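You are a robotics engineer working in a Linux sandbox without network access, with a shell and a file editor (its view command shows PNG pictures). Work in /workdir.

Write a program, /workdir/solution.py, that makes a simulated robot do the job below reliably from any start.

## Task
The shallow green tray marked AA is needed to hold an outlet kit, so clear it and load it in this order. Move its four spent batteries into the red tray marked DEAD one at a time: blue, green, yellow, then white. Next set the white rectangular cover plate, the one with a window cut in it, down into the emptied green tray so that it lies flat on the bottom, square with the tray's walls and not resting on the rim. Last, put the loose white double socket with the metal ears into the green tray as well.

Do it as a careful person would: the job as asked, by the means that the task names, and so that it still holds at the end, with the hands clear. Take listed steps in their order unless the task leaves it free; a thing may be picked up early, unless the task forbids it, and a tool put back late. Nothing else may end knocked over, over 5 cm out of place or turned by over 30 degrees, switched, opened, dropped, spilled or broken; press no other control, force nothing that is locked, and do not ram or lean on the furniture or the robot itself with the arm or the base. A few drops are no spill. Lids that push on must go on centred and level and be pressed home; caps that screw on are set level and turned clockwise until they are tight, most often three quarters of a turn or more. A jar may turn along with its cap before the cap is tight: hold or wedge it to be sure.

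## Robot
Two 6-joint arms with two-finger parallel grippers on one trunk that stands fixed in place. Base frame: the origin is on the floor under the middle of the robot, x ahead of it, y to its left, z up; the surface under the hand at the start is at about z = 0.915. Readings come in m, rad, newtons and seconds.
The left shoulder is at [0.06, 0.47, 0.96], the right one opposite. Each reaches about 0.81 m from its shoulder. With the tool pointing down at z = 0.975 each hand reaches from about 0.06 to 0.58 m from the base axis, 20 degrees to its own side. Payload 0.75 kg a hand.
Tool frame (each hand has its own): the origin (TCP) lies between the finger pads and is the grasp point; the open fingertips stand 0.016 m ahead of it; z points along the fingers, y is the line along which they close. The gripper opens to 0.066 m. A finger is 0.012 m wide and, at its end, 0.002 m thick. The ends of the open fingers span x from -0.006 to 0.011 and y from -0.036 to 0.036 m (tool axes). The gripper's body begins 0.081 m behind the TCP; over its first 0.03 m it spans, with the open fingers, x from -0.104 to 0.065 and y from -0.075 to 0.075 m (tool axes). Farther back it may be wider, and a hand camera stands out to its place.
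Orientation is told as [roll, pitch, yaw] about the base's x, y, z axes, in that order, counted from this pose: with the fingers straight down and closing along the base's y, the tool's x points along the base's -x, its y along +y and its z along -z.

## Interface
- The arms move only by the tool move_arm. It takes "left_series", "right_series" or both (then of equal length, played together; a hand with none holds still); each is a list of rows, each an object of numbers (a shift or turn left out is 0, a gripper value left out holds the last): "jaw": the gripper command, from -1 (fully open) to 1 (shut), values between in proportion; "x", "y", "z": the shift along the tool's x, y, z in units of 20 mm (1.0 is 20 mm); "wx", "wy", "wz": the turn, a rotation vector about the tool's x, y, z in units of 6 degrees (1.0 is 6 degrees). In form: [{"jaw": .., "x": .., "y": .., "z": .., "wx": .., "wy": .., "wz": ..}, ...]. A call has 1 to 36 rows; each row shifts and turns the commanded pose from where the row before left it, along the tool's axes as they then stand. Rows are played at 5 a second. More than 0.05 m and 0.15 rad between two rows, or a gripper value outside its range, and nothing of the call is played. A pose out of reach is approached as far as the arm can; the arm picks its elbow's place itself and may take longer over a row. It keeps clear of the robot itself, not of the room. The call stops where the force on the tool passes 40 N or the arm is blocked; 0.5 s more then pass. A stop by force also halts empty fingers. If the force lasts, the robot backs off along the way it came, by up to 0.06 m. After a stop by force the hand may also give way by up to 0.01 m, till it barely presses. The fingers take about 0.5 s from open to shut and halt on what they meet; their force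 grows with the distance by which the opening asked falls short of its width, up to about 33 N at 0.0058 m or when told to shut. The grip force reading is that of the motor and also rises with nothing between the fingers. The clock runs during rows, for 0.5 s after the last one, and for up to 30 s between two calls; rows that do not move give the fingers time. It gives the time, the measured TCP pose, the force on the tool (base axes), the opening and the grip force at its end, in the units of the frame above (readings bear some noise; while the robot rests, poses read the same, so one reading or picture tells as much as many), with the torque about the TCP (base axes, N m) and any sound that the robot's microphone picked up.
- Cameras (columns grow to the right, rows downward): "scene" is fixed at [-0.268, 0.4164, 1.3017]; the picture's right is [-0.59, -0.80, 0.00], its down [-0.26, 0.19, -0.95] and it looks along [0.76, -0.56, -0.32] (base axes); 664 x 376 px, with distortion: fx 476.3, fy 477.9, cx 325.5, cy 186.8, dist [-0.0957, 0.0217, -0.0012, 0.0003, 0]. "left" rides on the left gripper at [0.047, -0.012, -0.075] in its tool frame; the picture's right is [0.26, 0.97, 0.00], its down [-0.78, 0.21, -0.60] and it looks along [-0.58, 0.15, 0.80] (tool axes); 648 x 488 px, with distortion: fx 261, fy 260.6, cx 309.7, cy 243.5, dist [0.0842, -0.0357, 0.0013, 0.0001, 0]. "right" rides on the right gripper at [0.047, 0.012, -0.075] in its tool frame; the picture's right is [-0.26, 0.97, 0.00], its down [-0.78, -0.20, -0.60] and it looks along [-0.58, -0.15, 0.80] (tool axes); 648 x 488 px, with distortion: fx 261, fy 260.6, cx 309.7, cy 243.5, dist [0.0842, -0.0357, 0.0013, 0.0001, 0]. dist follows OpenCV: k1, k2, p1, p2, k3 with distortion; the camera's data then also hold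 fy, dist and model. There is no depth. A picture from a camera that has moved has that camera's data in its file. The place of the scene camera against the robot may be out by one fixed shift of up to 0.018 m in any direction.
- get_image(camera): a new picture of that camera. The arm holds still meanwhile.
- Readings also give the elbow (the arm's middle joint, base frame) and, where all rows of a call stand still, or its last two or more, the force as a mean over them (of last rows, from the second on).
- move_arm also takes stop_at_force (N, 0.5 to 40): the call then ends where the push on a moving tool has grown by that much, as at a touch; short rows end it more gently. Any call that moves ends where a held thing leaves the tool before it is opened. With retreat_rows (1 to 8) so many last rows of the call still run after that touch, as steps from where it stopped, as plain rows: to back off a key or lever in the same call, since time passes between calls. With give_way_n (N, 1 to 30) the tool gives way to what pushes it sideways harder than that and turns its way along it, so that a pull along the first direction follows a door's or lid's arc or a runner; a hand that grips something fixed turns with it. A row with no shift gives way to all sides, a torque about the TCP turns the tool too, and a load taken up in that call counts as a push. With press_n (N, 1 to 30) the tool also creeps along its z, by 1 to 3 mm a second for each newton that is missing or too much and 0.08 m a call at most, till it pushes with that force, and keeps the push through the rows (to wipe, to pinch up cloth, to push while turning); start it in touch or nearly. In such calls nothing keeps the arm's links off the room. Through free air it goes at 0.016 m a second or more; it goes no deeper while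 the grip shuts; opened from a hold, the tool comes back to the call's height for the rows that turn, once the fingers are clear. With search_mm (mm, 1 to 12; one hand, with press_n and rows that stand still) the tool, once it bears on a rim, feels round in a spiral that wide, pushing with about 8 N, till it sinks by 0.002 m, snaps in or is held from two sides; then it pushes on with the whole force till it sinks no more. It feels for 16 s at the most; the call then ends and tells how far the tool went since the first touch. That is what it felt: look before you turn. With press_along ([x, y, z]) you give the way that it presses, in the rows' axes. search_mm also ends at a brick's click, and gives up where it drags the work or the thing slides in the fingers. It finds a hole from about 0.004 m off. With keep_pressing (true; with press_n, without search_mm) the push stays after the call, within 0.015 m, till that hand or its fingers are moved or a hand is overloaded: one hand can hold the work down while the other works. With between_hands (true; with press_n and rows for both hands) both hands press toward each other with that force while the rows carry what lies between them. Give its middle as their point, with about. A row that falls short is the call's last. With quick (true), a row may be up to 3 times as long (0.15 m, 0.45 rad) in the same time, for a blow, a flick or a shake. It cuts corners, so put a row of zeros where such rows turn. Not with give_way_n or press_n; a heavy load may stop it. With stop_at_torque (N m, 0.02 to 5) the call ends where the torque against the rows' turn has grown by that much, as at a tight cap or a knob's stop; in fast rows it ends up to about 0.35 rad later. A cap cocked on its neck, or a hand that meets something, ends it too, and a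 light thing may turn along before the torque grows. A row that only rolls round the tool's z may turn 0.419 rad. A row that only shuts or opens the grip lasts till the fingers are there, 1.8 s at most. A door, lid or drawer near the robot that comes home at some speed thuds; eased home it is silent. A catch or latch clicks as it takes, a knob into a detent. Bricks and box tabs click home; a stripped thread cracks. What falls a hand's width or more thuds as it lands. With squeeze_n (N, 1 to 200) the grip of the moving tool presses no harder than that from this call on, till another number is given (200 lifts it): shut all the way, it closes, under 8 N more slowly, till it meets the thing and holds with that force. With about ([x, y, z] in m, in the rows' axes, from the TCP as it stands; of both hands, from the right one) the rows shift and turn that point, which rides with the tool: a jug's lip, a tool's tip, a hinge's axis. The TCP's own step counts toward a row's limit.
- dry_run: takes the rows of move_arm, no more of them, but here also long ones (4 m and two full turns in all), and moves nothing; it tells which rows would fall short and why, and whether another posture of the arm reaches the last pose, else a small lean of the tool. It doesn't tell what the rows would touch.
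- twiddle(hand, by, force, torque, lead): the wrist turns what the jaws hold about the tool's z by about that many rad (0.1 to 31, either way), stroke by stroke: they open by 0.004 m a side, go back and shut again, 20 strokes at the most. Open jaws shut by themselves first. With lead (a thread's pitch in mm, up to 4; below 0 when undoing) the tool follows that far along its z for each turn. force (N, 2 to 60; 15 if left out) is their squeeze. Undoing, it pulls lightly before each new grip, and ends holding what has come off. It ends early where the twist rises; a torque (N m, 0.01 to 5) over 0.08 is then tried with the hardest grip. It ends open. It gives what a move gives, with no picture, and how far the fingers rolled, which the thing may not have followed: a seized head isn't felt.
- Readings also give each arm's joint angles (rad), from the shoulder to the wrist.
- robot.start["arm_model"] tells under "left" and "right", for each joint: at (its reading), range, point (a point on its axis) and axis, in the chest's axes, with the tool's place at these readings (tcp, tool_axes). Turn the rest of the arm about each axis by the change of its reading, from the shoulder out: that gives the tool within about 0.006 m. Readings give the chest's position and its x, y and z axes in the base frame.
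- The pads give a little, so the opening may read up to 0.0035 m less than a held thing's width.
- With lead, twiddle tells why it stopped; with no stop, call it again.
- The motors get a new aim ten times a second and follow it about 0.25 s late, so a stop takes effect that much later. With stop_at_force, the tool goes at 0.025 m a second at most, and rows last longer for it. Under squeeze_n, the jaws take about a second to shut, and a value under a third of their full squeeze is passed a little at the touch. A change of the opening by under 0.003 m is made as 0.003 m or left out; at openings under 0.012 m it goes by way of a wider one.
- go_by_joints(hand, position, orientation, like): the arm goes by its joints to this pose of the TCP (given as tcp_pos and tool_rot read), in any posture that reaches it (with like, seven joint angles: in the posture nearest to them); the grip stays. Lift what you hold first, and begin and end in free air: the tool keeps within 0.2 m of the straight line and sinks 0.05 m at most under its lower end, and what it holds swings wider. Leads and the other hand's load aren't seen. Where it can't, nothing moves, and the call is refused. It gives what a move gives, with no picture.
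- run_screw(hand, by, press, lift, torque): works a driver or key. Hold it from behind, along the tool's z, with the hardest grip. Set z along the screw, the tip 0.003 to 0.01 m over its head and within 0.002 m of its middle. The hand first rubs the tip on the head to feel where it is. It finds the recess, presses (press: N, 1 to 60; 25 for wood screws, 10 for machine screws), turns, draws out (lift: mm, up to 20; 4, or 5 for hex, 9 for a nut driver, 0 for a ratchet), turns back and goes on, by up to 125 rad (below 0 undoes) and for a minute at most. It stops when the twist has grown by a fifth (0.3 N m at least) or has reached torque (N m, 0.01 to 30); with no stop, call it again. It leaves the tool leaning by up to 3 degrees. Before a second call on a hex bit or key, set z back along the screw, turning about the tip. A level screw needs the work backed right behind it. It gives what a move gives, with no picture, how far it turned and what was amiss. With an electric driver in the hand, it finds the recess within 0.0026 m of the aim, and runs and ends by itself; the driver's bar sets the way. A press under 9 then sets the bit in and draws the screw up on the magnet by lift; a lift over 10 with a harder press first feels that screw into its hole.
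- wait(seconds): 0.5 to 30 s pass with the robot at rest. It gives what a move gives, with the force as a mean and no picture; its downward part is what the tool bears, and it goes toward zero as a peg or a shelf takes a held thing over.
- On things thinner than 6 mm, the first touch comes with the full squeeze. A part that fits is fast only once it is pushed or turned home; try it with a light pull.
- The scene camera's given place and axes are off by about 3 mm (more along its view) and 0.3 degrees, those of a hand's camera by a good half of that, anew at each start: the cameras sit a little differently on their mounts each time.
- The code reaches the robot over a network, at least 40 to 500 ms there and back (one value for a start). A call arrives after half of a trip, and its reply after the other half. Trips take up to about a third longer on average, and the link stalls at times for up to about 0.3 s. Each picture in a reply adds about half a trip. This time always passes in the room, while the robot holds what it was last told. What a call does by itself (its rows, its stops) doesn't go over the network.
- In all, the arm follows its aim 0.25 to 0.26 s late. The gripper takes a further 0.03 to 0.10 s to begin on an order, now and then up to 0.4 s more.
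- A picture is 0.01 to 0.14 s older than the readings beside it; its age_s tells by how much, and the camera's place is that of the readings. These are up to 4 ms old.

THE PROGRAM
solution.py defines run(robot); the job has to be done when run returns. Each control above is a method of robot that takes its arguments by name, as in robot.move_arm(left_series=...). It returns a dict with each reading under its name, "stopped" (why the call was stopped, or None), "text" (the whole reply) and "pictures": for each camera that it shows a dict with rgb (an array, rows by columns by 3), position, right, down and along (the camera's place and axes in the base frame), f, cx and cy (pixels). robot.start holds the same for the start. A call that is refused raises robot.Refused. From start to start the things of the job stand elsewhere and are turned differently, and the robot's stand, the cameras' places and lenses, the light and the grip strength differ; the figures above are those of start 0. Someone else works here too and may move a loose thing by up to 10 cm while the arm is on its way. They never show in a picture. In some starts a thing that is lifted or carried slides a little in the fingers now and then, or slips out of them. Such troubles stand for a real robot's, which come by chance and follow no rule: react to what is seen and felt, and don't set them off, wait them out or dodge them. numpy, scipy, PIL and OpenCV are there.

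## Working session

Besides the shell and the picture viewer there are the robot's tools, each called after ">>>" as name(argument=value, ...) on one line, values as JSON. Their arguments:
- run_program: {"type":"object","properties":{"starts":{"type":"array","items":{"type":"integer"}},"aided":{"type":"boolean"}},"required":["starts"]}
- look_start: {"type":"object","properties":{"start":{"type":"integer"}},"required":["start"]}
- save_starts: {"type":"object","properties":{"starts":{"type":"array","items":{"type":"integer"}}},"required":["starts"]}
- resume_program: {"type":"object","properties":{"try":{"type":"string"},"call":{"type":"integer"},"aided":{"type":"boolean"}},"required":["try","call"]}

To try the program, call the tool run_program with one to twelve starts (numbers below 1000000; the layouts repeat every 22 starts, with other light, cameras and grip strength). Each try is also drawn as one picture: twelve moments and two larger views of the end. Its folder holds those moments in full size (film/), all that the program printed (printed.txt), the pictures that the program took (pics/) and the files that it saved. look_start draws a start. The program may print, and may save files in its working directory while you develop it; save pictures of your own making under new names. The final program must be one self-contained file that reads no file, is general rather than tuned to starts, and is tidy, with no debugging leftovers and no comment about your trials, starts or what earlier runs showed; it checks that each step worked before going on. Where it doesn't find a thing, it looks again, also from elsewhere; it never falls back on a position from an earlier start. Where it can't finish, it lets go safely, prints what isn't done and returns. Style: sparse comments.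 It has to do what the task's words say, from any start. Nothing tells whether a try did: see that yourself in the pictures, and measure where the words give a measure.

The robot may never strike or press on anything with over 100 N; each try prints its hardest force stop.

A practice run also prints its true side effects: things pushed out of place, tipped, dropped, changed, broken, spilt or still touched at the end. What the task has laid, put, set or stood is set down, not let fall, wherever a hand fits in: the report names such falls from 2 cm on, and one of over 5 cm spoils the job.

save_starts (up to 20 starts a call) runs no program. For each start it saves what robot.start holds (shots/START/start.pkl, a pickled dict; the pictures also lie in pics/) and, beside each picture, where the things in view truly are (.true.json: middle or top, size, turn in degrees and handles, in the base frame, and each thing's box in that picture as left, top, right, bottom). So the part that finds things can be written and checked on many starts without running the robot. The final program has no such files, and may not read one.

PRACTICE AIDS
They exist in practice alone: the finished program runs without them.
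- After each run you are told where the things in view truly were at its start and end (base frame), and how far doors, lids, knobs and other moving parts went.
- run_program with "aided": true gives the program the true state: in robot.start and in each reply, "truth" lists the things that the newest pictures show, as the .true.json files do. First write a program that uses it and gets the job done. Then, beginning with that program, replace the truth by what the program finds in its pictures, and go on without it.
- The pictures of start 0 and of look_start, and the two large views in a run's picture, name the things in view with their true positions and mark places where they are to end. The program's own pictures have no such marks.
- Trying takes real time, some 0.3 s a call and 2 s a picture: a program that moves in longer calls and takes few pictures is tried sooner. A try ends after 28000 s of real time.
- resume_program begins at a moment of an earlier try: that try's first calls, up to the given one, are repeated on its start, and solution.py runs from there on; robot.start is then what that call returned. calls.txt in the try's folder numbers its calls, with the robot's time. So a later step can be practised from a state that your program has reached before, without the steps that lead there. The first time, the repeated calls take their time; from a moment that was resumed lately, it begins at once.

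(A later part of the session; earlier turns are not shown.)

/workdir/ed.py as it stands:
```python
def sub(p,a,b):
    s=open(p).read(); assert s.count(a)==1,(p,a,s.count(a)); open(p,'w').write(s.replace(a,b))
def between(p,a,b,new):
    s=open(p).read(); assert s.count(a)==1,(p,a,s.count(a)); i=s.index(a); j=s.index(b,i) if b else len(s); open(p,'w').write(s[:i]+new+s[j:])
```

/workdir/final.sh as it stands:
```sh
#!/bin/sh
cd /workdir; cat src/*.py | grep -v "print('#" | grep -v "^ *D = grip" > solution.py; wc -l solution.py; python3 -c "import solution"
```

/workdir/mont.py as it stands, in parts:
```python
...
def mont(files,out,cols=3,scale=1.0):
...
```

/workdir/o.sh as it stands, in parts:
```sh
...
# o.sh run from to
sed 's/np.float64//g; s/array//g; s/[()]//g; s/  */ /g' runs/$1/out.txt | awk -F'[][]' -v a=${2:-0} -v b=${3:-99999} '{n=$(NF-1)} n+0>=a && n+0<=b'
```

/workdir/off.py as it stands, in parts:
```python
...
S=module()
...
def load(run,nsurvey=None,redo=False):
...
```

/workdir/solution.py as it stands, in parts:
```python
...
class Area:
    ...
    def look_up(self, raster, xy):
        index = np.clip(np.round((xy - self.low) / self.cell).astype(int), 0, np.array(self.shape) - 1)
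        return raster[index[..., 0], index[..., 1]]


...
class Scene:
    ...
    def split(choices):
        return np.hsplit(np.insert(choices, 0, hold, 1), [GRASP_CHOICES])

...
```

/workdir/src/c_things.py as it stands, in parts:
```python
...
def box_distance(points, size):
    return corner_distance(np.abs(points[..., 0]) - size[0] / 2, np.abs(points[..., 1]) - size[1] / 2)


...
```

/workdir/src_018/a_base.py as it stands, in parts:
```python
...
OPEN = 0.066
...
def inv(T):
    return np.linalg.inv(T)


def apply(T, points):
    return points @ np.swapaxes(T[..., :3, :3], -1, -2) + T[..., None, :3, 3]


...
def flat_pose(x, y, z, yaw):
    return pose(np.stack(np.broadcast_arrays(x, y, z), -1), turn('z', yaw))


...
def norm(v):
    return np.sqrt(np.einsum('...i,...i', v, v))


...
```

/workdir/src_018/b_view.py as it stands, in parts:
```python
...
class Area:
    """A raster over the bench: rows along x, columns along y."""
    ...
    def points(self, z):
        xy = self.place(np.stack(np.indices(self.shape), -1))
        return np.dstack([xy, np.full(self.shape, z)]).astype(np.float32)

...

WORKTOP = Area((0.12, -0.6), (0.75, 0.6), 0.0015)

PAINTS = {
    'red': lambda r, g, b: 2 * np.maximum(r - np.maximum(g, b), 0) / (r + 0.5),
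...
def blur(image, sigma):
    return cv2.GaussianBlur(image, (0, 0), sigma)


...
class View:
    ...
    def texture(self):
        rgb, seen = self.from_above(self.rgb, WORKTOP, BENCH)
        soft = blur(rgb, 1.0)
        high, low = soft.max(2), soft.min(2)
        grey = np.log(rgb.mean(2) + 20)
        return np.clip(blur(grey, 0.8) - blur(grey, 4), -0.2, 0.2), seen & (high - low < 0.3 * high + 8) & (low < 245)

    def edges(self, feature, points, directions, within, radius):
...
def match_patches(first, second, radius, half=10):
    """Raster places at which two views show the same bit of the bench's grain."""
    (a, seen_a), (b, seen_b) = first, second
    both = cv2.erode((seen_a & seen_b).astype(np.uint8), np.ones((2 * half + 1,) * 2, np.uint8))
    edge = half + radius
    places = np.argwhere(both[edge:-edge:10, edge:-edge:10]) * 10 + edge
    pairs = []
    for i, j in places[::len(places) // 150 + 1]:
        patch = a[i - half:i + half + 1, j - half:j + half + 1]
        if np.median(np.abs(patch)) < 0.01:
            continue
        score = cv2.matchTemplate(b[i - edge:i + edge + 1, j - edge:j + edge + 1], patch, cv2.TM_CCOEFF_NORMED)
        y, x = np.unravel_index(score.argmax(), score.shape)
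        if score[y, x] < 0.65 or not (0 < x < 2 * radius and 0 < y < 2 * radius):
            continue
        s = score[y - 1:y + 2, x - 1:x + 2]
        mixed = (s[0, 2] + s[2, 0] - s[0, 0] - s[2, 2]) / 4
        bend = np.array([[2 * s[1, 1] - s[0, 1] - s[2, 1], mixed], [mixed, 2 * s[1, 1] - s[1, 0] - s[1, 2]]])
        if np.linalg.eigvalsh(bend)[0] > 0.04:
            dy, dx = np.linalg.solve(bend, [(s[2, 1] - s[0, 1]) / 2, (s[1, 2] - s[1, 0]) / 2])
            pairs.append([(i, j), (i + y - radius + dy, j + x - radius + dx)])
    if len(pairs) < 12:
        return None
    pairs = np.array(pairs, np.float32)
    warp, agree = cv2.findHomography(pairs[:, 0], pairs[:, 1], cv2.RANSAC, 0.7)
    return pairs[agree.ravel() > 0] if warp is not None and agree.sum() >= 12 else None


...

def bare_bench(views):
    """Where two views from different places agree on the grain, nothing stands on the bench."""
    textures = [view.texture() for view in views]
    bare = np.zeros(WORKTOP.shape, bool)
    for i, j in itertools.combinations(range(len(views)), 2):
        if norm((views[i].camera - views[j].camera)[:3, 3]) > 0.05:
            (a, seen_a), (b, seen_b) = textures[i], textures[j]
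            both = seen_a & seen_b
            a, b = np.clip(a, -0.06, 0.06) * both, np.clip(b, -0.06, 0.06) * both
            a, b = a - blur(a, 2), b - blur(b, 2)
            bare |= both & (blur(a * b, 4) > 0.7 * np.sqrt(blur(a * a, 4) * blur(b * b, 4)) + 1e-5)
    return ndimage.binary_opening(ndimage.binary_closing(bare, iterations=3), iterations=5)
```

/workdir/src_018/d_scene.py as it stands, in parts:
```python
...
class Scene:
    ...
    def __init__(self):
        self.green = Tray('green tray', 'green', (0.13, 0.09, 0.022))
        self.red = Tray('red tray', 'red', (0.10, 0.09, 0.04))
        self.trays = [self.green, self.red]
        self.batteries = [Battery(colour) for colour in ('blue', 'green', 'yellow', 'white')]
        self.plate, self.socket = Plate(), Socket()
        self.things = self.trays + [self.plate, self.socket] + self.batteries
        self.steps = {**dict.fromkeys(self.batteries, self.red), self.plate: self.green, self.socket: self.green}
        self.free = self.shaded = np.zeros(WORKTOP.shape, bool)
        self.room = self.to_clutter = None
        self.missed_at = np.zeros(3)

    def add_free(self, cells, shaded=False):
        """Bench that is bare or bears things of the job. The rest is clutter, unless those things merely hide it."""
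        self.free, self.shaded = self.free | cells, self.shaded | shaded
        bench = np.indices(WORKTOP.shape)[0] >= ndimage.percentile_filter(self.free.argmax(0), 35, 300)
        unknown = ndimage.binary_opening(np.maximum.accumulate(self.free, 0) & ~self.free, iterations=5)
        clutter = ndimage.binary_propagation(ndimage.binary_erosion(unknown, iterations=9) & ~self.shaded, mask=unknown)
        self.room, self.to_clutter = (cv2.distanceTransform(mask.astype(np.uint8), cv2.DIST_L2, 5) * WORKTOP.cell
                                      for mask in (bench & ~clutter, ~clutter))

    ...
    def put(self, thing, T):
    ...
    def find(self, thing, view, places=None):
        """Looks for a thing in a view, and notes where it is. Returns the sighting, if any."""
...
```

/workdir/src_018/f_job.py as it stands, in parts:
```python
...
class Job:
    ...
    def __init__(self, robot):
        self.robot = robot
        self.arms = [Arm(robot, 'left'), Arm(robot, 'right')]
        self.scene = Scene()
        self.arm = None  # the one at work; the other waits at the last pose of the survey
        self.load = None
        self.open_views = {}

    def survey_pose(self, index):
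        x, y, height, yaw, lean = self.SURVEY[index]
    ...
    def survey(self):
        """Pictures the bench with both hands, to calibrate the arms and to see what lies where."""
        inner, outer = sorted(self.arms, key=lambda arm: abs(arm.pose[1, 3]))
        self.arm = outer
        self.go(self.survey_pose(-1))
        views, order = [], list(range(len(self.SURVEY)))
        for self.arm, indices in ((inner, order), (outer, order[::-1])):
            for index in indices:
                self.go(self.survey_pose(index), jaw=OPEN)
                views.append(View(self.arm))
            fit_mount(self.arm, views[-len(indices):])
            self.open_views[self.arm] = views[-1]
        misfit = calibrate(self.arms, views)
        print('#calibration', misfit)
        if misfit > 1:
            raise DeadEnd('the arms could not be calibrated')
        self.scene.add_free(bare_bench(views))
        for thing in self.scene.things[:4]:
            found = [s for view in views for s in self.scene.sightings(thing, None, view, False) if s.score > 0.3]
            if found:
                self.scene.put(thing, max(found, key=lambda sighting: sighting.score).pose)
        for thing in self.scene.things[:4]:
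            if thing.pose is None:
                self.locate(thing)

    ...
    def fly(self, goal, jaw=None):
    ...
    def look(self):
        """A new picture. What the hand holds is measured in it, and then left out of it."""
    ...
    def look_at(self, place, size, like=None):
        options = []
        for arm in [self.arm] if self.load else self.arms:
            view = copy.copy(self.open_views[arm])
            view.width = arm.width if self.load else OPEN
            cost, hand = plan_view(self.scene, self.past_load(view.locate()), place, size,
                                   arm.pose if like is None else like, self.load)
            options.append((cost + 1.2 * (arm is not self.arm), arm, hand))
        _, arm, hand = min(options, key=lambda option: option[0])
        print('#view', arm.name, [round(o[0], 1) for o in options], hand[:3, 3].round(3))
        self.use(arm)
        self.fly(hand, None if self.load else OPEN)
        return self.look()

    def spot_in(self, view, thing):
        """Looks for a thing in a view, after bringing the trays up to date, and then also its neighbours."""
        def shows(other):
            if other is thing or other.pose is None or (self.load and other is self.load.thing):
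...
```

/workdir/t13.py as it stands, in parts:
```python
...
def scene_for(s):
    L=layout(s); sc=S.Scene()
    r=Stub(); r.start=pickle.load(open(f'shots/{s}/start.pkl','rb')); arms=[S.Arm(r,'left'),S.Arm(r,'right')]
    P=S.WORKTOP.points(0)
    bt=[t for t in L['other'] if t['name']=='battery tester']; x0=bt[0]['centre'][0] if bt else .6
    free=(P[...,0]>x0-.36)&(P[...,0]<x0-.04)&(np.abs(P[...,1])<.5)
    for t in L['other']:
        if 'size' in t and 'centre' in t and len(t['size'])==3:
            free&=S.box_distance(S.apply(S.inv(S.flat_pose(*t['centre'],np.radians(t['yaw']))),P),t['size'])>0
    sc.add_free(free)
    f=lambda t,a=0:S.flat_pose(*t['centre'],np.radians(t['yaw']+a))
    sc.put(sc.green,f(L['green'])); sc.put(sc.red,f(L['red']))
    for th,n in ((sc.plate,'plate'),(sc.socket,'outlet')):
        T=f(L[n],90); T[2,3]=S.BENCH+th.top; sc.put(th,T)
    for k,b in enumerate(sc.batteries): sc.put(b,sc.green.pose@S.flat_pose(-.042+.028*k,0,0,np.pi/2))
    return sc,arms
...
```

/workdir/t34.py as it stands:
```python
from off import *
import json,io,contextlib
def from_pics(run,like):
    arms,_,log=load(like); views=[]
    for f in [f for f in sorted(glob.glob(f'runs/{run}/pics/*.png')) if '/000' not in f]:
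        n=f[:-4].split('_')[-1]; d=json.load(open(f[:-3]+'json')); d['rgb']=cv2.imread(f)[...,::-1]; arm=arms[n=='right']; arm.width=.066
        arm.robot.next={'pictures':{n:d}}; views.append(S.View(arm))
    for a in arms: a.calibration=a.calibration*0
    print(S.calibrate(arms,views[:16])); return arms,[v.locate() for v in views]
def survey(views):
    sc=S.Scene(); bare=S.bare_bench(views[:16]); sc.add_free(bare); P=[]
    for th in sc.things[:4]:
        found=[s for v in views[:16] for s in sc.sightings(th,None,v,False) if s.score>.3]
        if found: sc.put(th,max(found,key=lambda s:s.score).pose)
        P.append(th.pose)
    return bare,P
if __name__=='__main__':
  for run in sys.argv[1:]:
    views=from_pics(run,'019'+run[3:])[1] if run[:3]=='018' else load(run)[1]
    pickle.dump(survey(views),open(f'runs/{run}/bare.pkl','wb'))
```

View /workdir/v/a.png

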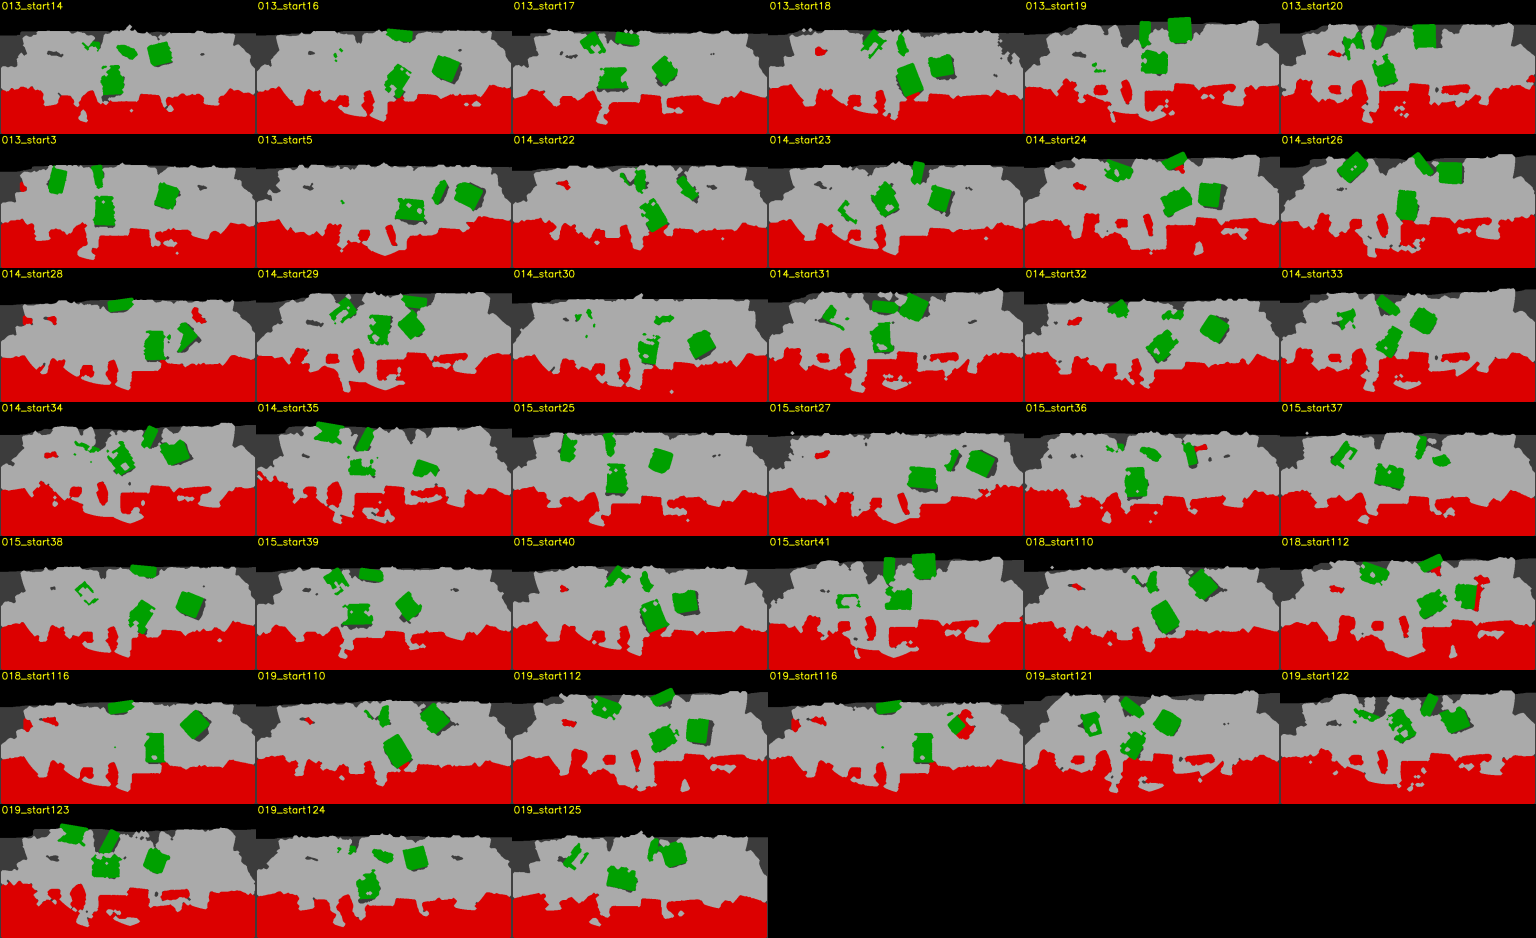

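```bash
cd /workdir && python3 - <<'E'
from ed import *
p='src/b_view.py'
sub(p,"""WORKTOP = Area((0.12, -0.6), (0.75, 0.6), 0.0015)
""","""WORKTOP = Area((0.12, -0.6), (0.75, 0.6), 0.0015)
Texture = collections.namedtuple('Texture', 'grain seen viewpoint')
""")
sub(p,"""        return np.clip(blur(grey, 0.8) - blur(grey, 4), -0.2, 0.2), seen & (high - low < 0.3 * high + 8) & (low < 245)
""","""        return Texture(np.clip(blur(grey, 0.8) - blur(grey, 4), -0.2, 0.2),
                       seen & (high - low < 0.3 * high + 8) & (low < 245), self.camera[:3, 3])
""")
sub(p,"    (a, seen_a), (b, seen_b) = first, second\n    both = cv2.erode((seen_a & seen_b)","    a, b = first.grain, second.grain\n    both = cv2.erode((first.seen & second.seen)")
between(p,"def bare_bench(views):","            a, b = a - blur(a, 2)",'''def bare_bench(texture_pairs):
    """Where two views from different places agree on the grain, nothing stands on the bench."""
    bare = np.zeros(WORKTOP.shape, bool)
    for first, second in texture_pairs:
        if norm(first.viewpoint - second.viewpoint) > 0.05:
            both = first.seen & second.seen
            a, b = (np.clip(texture.grain, -0.06, 0.06) * both for texture in (first, second))
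''')
p='src/f_job.py'
sub(p,"        self.open_views = {}\n","        self.open_views = {}\n        self.textures, self.recent = [], collections.deque(maxlen=4)\n")
sub(p,"        self.scene.add_free(bare_bench(views))\n","        self.textures = [view.texture() for view in views]\n        self.scene.add_free(bare_bench(itertools.combinations(self.textures, 2)))\n")
sub(p,"""        self.fly(hand, None if self.load else OPEN)
        return self.look()
""","""        self.fly(hand, None if self.load else OPEN)
        view = self.look()
        self.recent.append(view.texture())
        self.scene.add_free(bare_bench((self.recent[-1], earlier) for earlier in (*self.textures, *self.recent)))
        return view
""")
E
cat > t36.py <<'E'
from t34 import *
import time,itertools
ims=[]
for run in sys.argv[2:]:
    views=from_pics(run,'019'+run[3:])[1] if run[:3]=='018' else load(run)[1]
    tv=load('019'+run[3:])[1] if run[:3]=='018' else views
    C={t['name']:t for v in tv for t in v.truth if t['name'] in('wiring box','battery tester','outlet tester','nine volt battery','voltage pen') and 'centre' in t}
    M={n:S.box_distance(S.apply(S.inv(S.flat_pose(*t['centre'],np.radians(t['yaw']))),S.WORKTOP.points(0)),t['size'])<0 for n,t in sorted(C.items())}
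    bare,P=pickle.load(open(f'runs/{run}/bare.pkl','rb')); sc=S.Scene(); sc.add_free(bare)
    for th,T in zip(sc.things,P):
        if T is not None: sc.put(th,T)
    c0=sc.to_clutter.copy(); tex=[v.texture() for v in views[:16]]; rec=[]; t=time.time()
    later=[v for v in views[16:] if v.camera[2,3]>1.04] if run[:3]!='018' else views[-7:-6]
    for v in later:
        rec=rec[-3:]+[v.texture()]; sc.add_free(S.bare_bench((rec[-1],e) for e in tex+rec))
    print(run,len(later),'%.2fs'%((time.time()-t)/len(later)),' '.join('%s %.0f>%.0f'%(n[:4],c0[m].max()*1e3,sc.to_clutter[m].max()*1e3) for n,m in M.items()),flush=True)
    im=np.zeros(bare.shape+(3,),np.uint8); im[sc.room>0]=60; im[sc.free]=(0,160,0); im[bare]=170; im[c0==0]=(0,220,220); im[sc.to_clutter==0]=(0,0,220); im[(sc.to_clutter==0)&(c0>0)]=(255,0,255)
    for m in M.values(): im[m&~S.ndimage.binary_erosion(m,iterations=2)]=(255,0,0)
    cv2.putText(im,run,(5,28),0,1.0,(0,255,255),2); cv2.imwrite(f'v/m_{run}.png',im)
E
export OMP_NUM_THREADS=1; rm -f v/m_*; (python3 t36.py a 018_start112 019_start116 019_start122 014_start24 013_start19 015_start36 & python3 t36.py b 019_start121 019_start123 014_start35 014_start28 014_start33 019_start125; wait); python3 -c "
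from mont import mont; import cv2,glob
mont([cv2.imread(f) for f in sorted(glob.glob('v/m_*'))],'v/a.png',3,0.6)"
```

```text
019_start121 29 0.24s batt 4>9 nine 8>8 outl 4>4 volt 24>25 wiri 7>8
0.19162056434721172
018_start112 1 0.22s batt 6>6 nine 5>5 outl 2>2 volt 7>7 wiri 5>5
019_start123 33 0.27s batt 6>6 nine 7>7 outl 4>5 volt 30>31 wiri 10>10
019_start116 34 0.24s batt 14>14 nine 10>10 outl 4>5 volt 10>26 wiri 8>12
014_start35 30 0.23s batt 6>6 nine 6>6 outl 3>3 volt 17>47 wiri 10>10
019_start122 30 0.22s batt 10>10 nine 7>7 outl 3>3 volt 10>13 wiri 4>6
014_start28 25 0.22s batt 12>12 nine 10>10 outl 4>5 volt 8>17 wiri 6>8
014_start24 22 0.24s batt 6>12 nine 5>6 outl 2>2 volt 14>14 wiri 7>7
013_start19 22 0.23s batt 8>8 nine 5>6 outl 2>3 volt 8>11 wiri 6>7
014_start33 38 0.23s batt 6>10 nine 10>10 outl 5>5 volt 29>29 wiri 8>8
015_start36 29 0.24s batt 8>8 nine 3>7 outl 3>4 volt 6>10 wiri 6>6
019_start125 34 0.24s batt 7>7 nine 2>5 outl 4>5 volt 8>16 wiri 7>8
```

View /workdir/v/a.png

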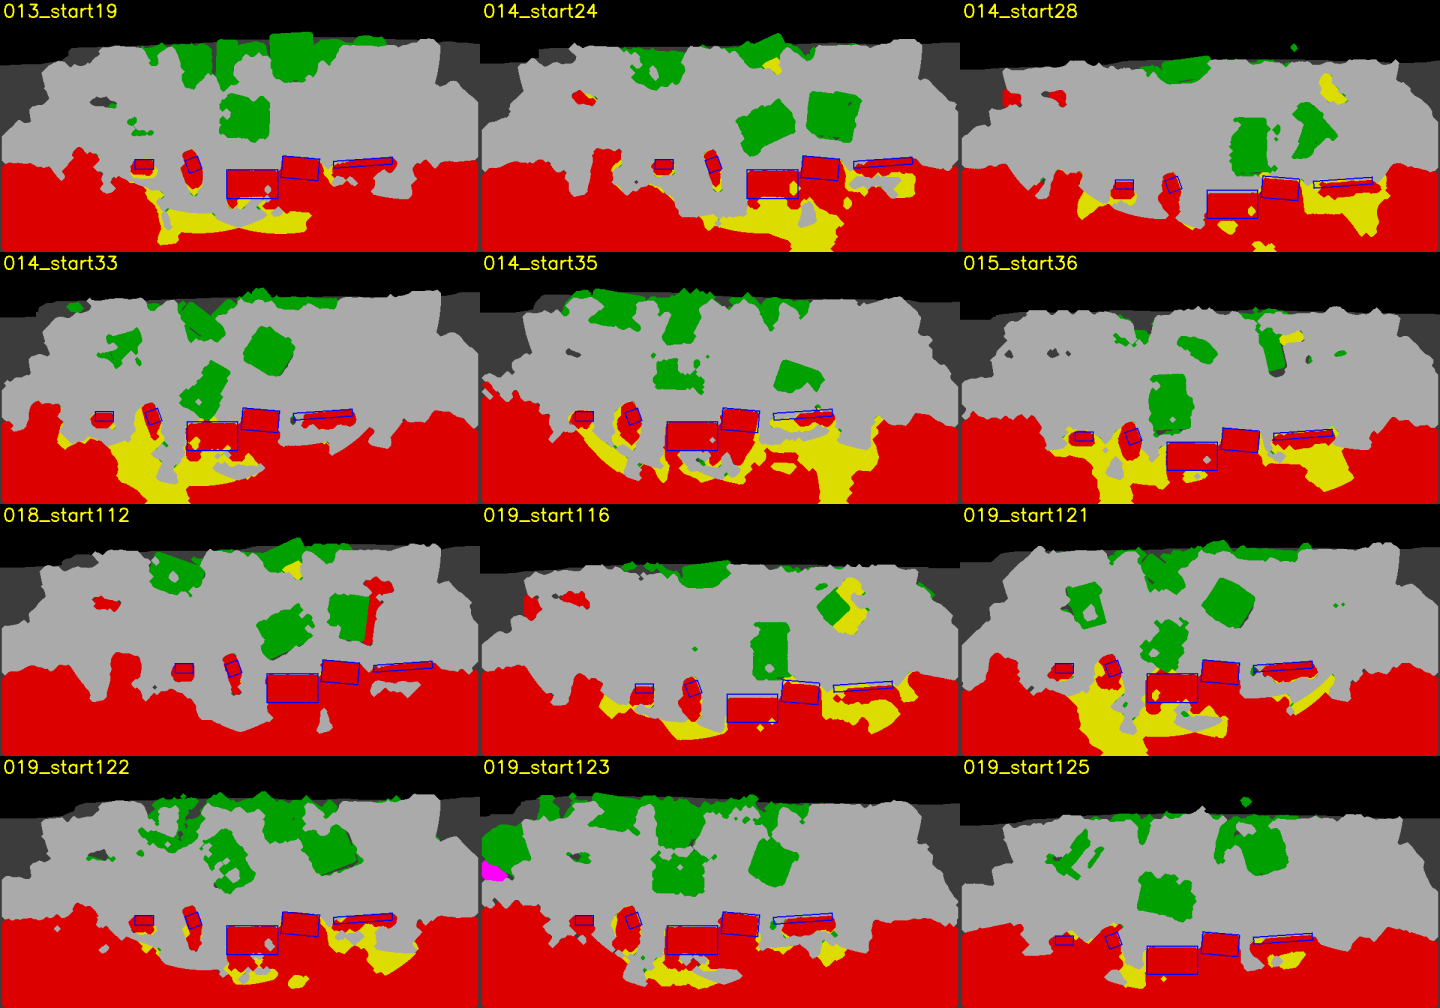

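```bash
cd /workdir && python3 - <<'E'
from ed import *
p='src/f_job.py'
sub(p,"        self.textures, self.recent = [], collections.deque(maxlen=4)\n","")
sub(p,"        self.textures = [view.texture() for view in views]\n        self.scene.add_free(bare_bench(itertools.combinations(self.textures, 2)))\n","        self.scene.chart(views)\n")
sub(p,"""        self.recent.append(view.texture())
        self.scene.add_free(bare_bench((self.recent[-1], earlier) for earlier in (*self.textures, *self.recent)))
""","""        self.scene.extend_chart(view)
""")
p='src/d_scene.py'
sub(p,"""        self.missed_at = np.zeros(3)

""","""        self.textures, self.recent = [], collections.deque(maxlen=4)
        self.missed_at = np.zeros(3)

    def chart(self, views):
        self.textures = [view.texture() for view in views]
        self.add_free(bare_bench(itertools.combinations(self.textures, 2)))

    def extend_chart(self, view):
        self.recent.append(view.texture())
        bare = bare_bench((self.recent[-1], earlier) for earlier in (*self.textures, *self.recent))
        self.add_free(ndimage.binary_erosion(bare, iterations=5))

""")
sub(p,"ndimage.binary_opening(np.maximum.accumulate(self.free, 0) & ~self.free, iterations=5)","ndimage.binary_opening(bench & np.maximum.accumulate(self.free, 0) & ~self.free, iterations=5)")
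sub('t36.py',"rec=rec[-3:]+[v.texture()]; sc.add_free(S.bare_bench((rec[-1],e) for e in tex+rec))","sc.textures=tex; sc.extend_chart(v)")
sub('t36.py',"for n,m in M.items()),flush","for n,m in M.items()),'socket room %.0f>%.0f'%tuple(S.WORKTOP.look_up(c,P[3][:2,3])*1e3 for c in (c0,sc.to_clutter)),'red %.0f>%.0f'%tuple(S.WORKTOP.look_up(c,P[1][:2,3])*1e3 for c in (c0,sc.to_clutter)),flush")
E
cat > t37.py <<'E'
from t34 import *
arms,views=from_pics('018_start116','019_start116')
names=[f.split('/')[-1][:3] for f in sorted(glob.glob('runs/018_start116/pics/*.png')) if '/000' not in f]
for n in ('115','147','149','175','179','182'):
    v=views[names.index(n)]; sc=S.Scene(); bare,P=pickle.load(open('runs/018_start116/bare.pkl','rb')); sc.add_free(bare)
    for th,T in zip(sc.things,P): sc.put(th,T)
    b=sc.batteries[3]; b.pose=S.flat_pose(.35,.285,.926,np.radians(132)); print(n); sc.find(sc.red,v); sc.find(b,v)
E
export OMP_NUM_THREADS=1; (python3 t36.py a 018_start112 019_start116 014_start24 014_start28 & python3 t37.py | sed 's/np.float64//g' > v/o.txt; wait); cat v/o.txt; ./final.sh; awk 'length>120' solution.py
```

```text
0.19162056434721172
018_start112 1 0.21s batt 6>6 nine 5>5 outl 2>2 volt 7>7 wiri 5>5 socket room 26>219 red 56>56
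019_start116 34 0.22s batt 14>14 nine 10>10 outl 4>4 volt 10>13 wiri 8>8 socket room 263>263 red 55>188
014_start24 22 0.22s batt 6>6 nine 5>5 outl 2>2 volt 14>14 wiri 7>7 socket room 27>269 red 115>115
014_start28 25 0.22s batt 12>12 nine 10>10 outl 4>4 volt 8>8 wiri 6>6 socket room 264>264 red 97>130
0.19753422319047012
115
#find red tray ((0.93), (0.99), array([0.3754, 0.3051, 0.935 ]), (132.5), (0.0))
#find white battery ((1.0), (0.85), array([0.5207, 0.1243, 0.926 ]), (89.6), (0.0))
147
#find red tray ((1.0), (1.0), array([0.3751, 0.3049, 0.935 ]), (132.5), (0.0))
#find white battery None
149
#find red tray None
#find white battery ((1.0), (1.0), array([0.52  , 0.1242, 0.926 ]), (90.4), (0.0))
175
#find red tray ((0.94), (1.0), array([0.3749, 0.3048, 0.935 ]), (132.4), (0.0))
#find white battery ((1.0), (0.85), array([0.3531, 0.285 , 0.926 ]), (132.1), (0.0))
179
#find red tray ((0.96), (1.0), array([0.3749, 0.3047, 0.935 ]), (132.4), (0.0))
#find white battery ((1.0), (0.82), array([0.3529, 0.2849, 0.926 ]), (132.6), (0.0))
182
#find red tray ((0.77), (0.79), array([0.3752, 0.305 , 0.935 ]), (132.6), (0.0))
#find white battery ((1.0), (0.76), array([0.3535, 0.285 , 0.926 ]), (132.0), (0.0))
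1466 solution.py
```

```bash
cd /workdir && ./final.sh && rm -rf src_020 && cp -r src src_020 && md5sum solution.py
```

```text
1466 solution.py
96789ba6a7947e10ce8396d3fb668a40  solution.py
```

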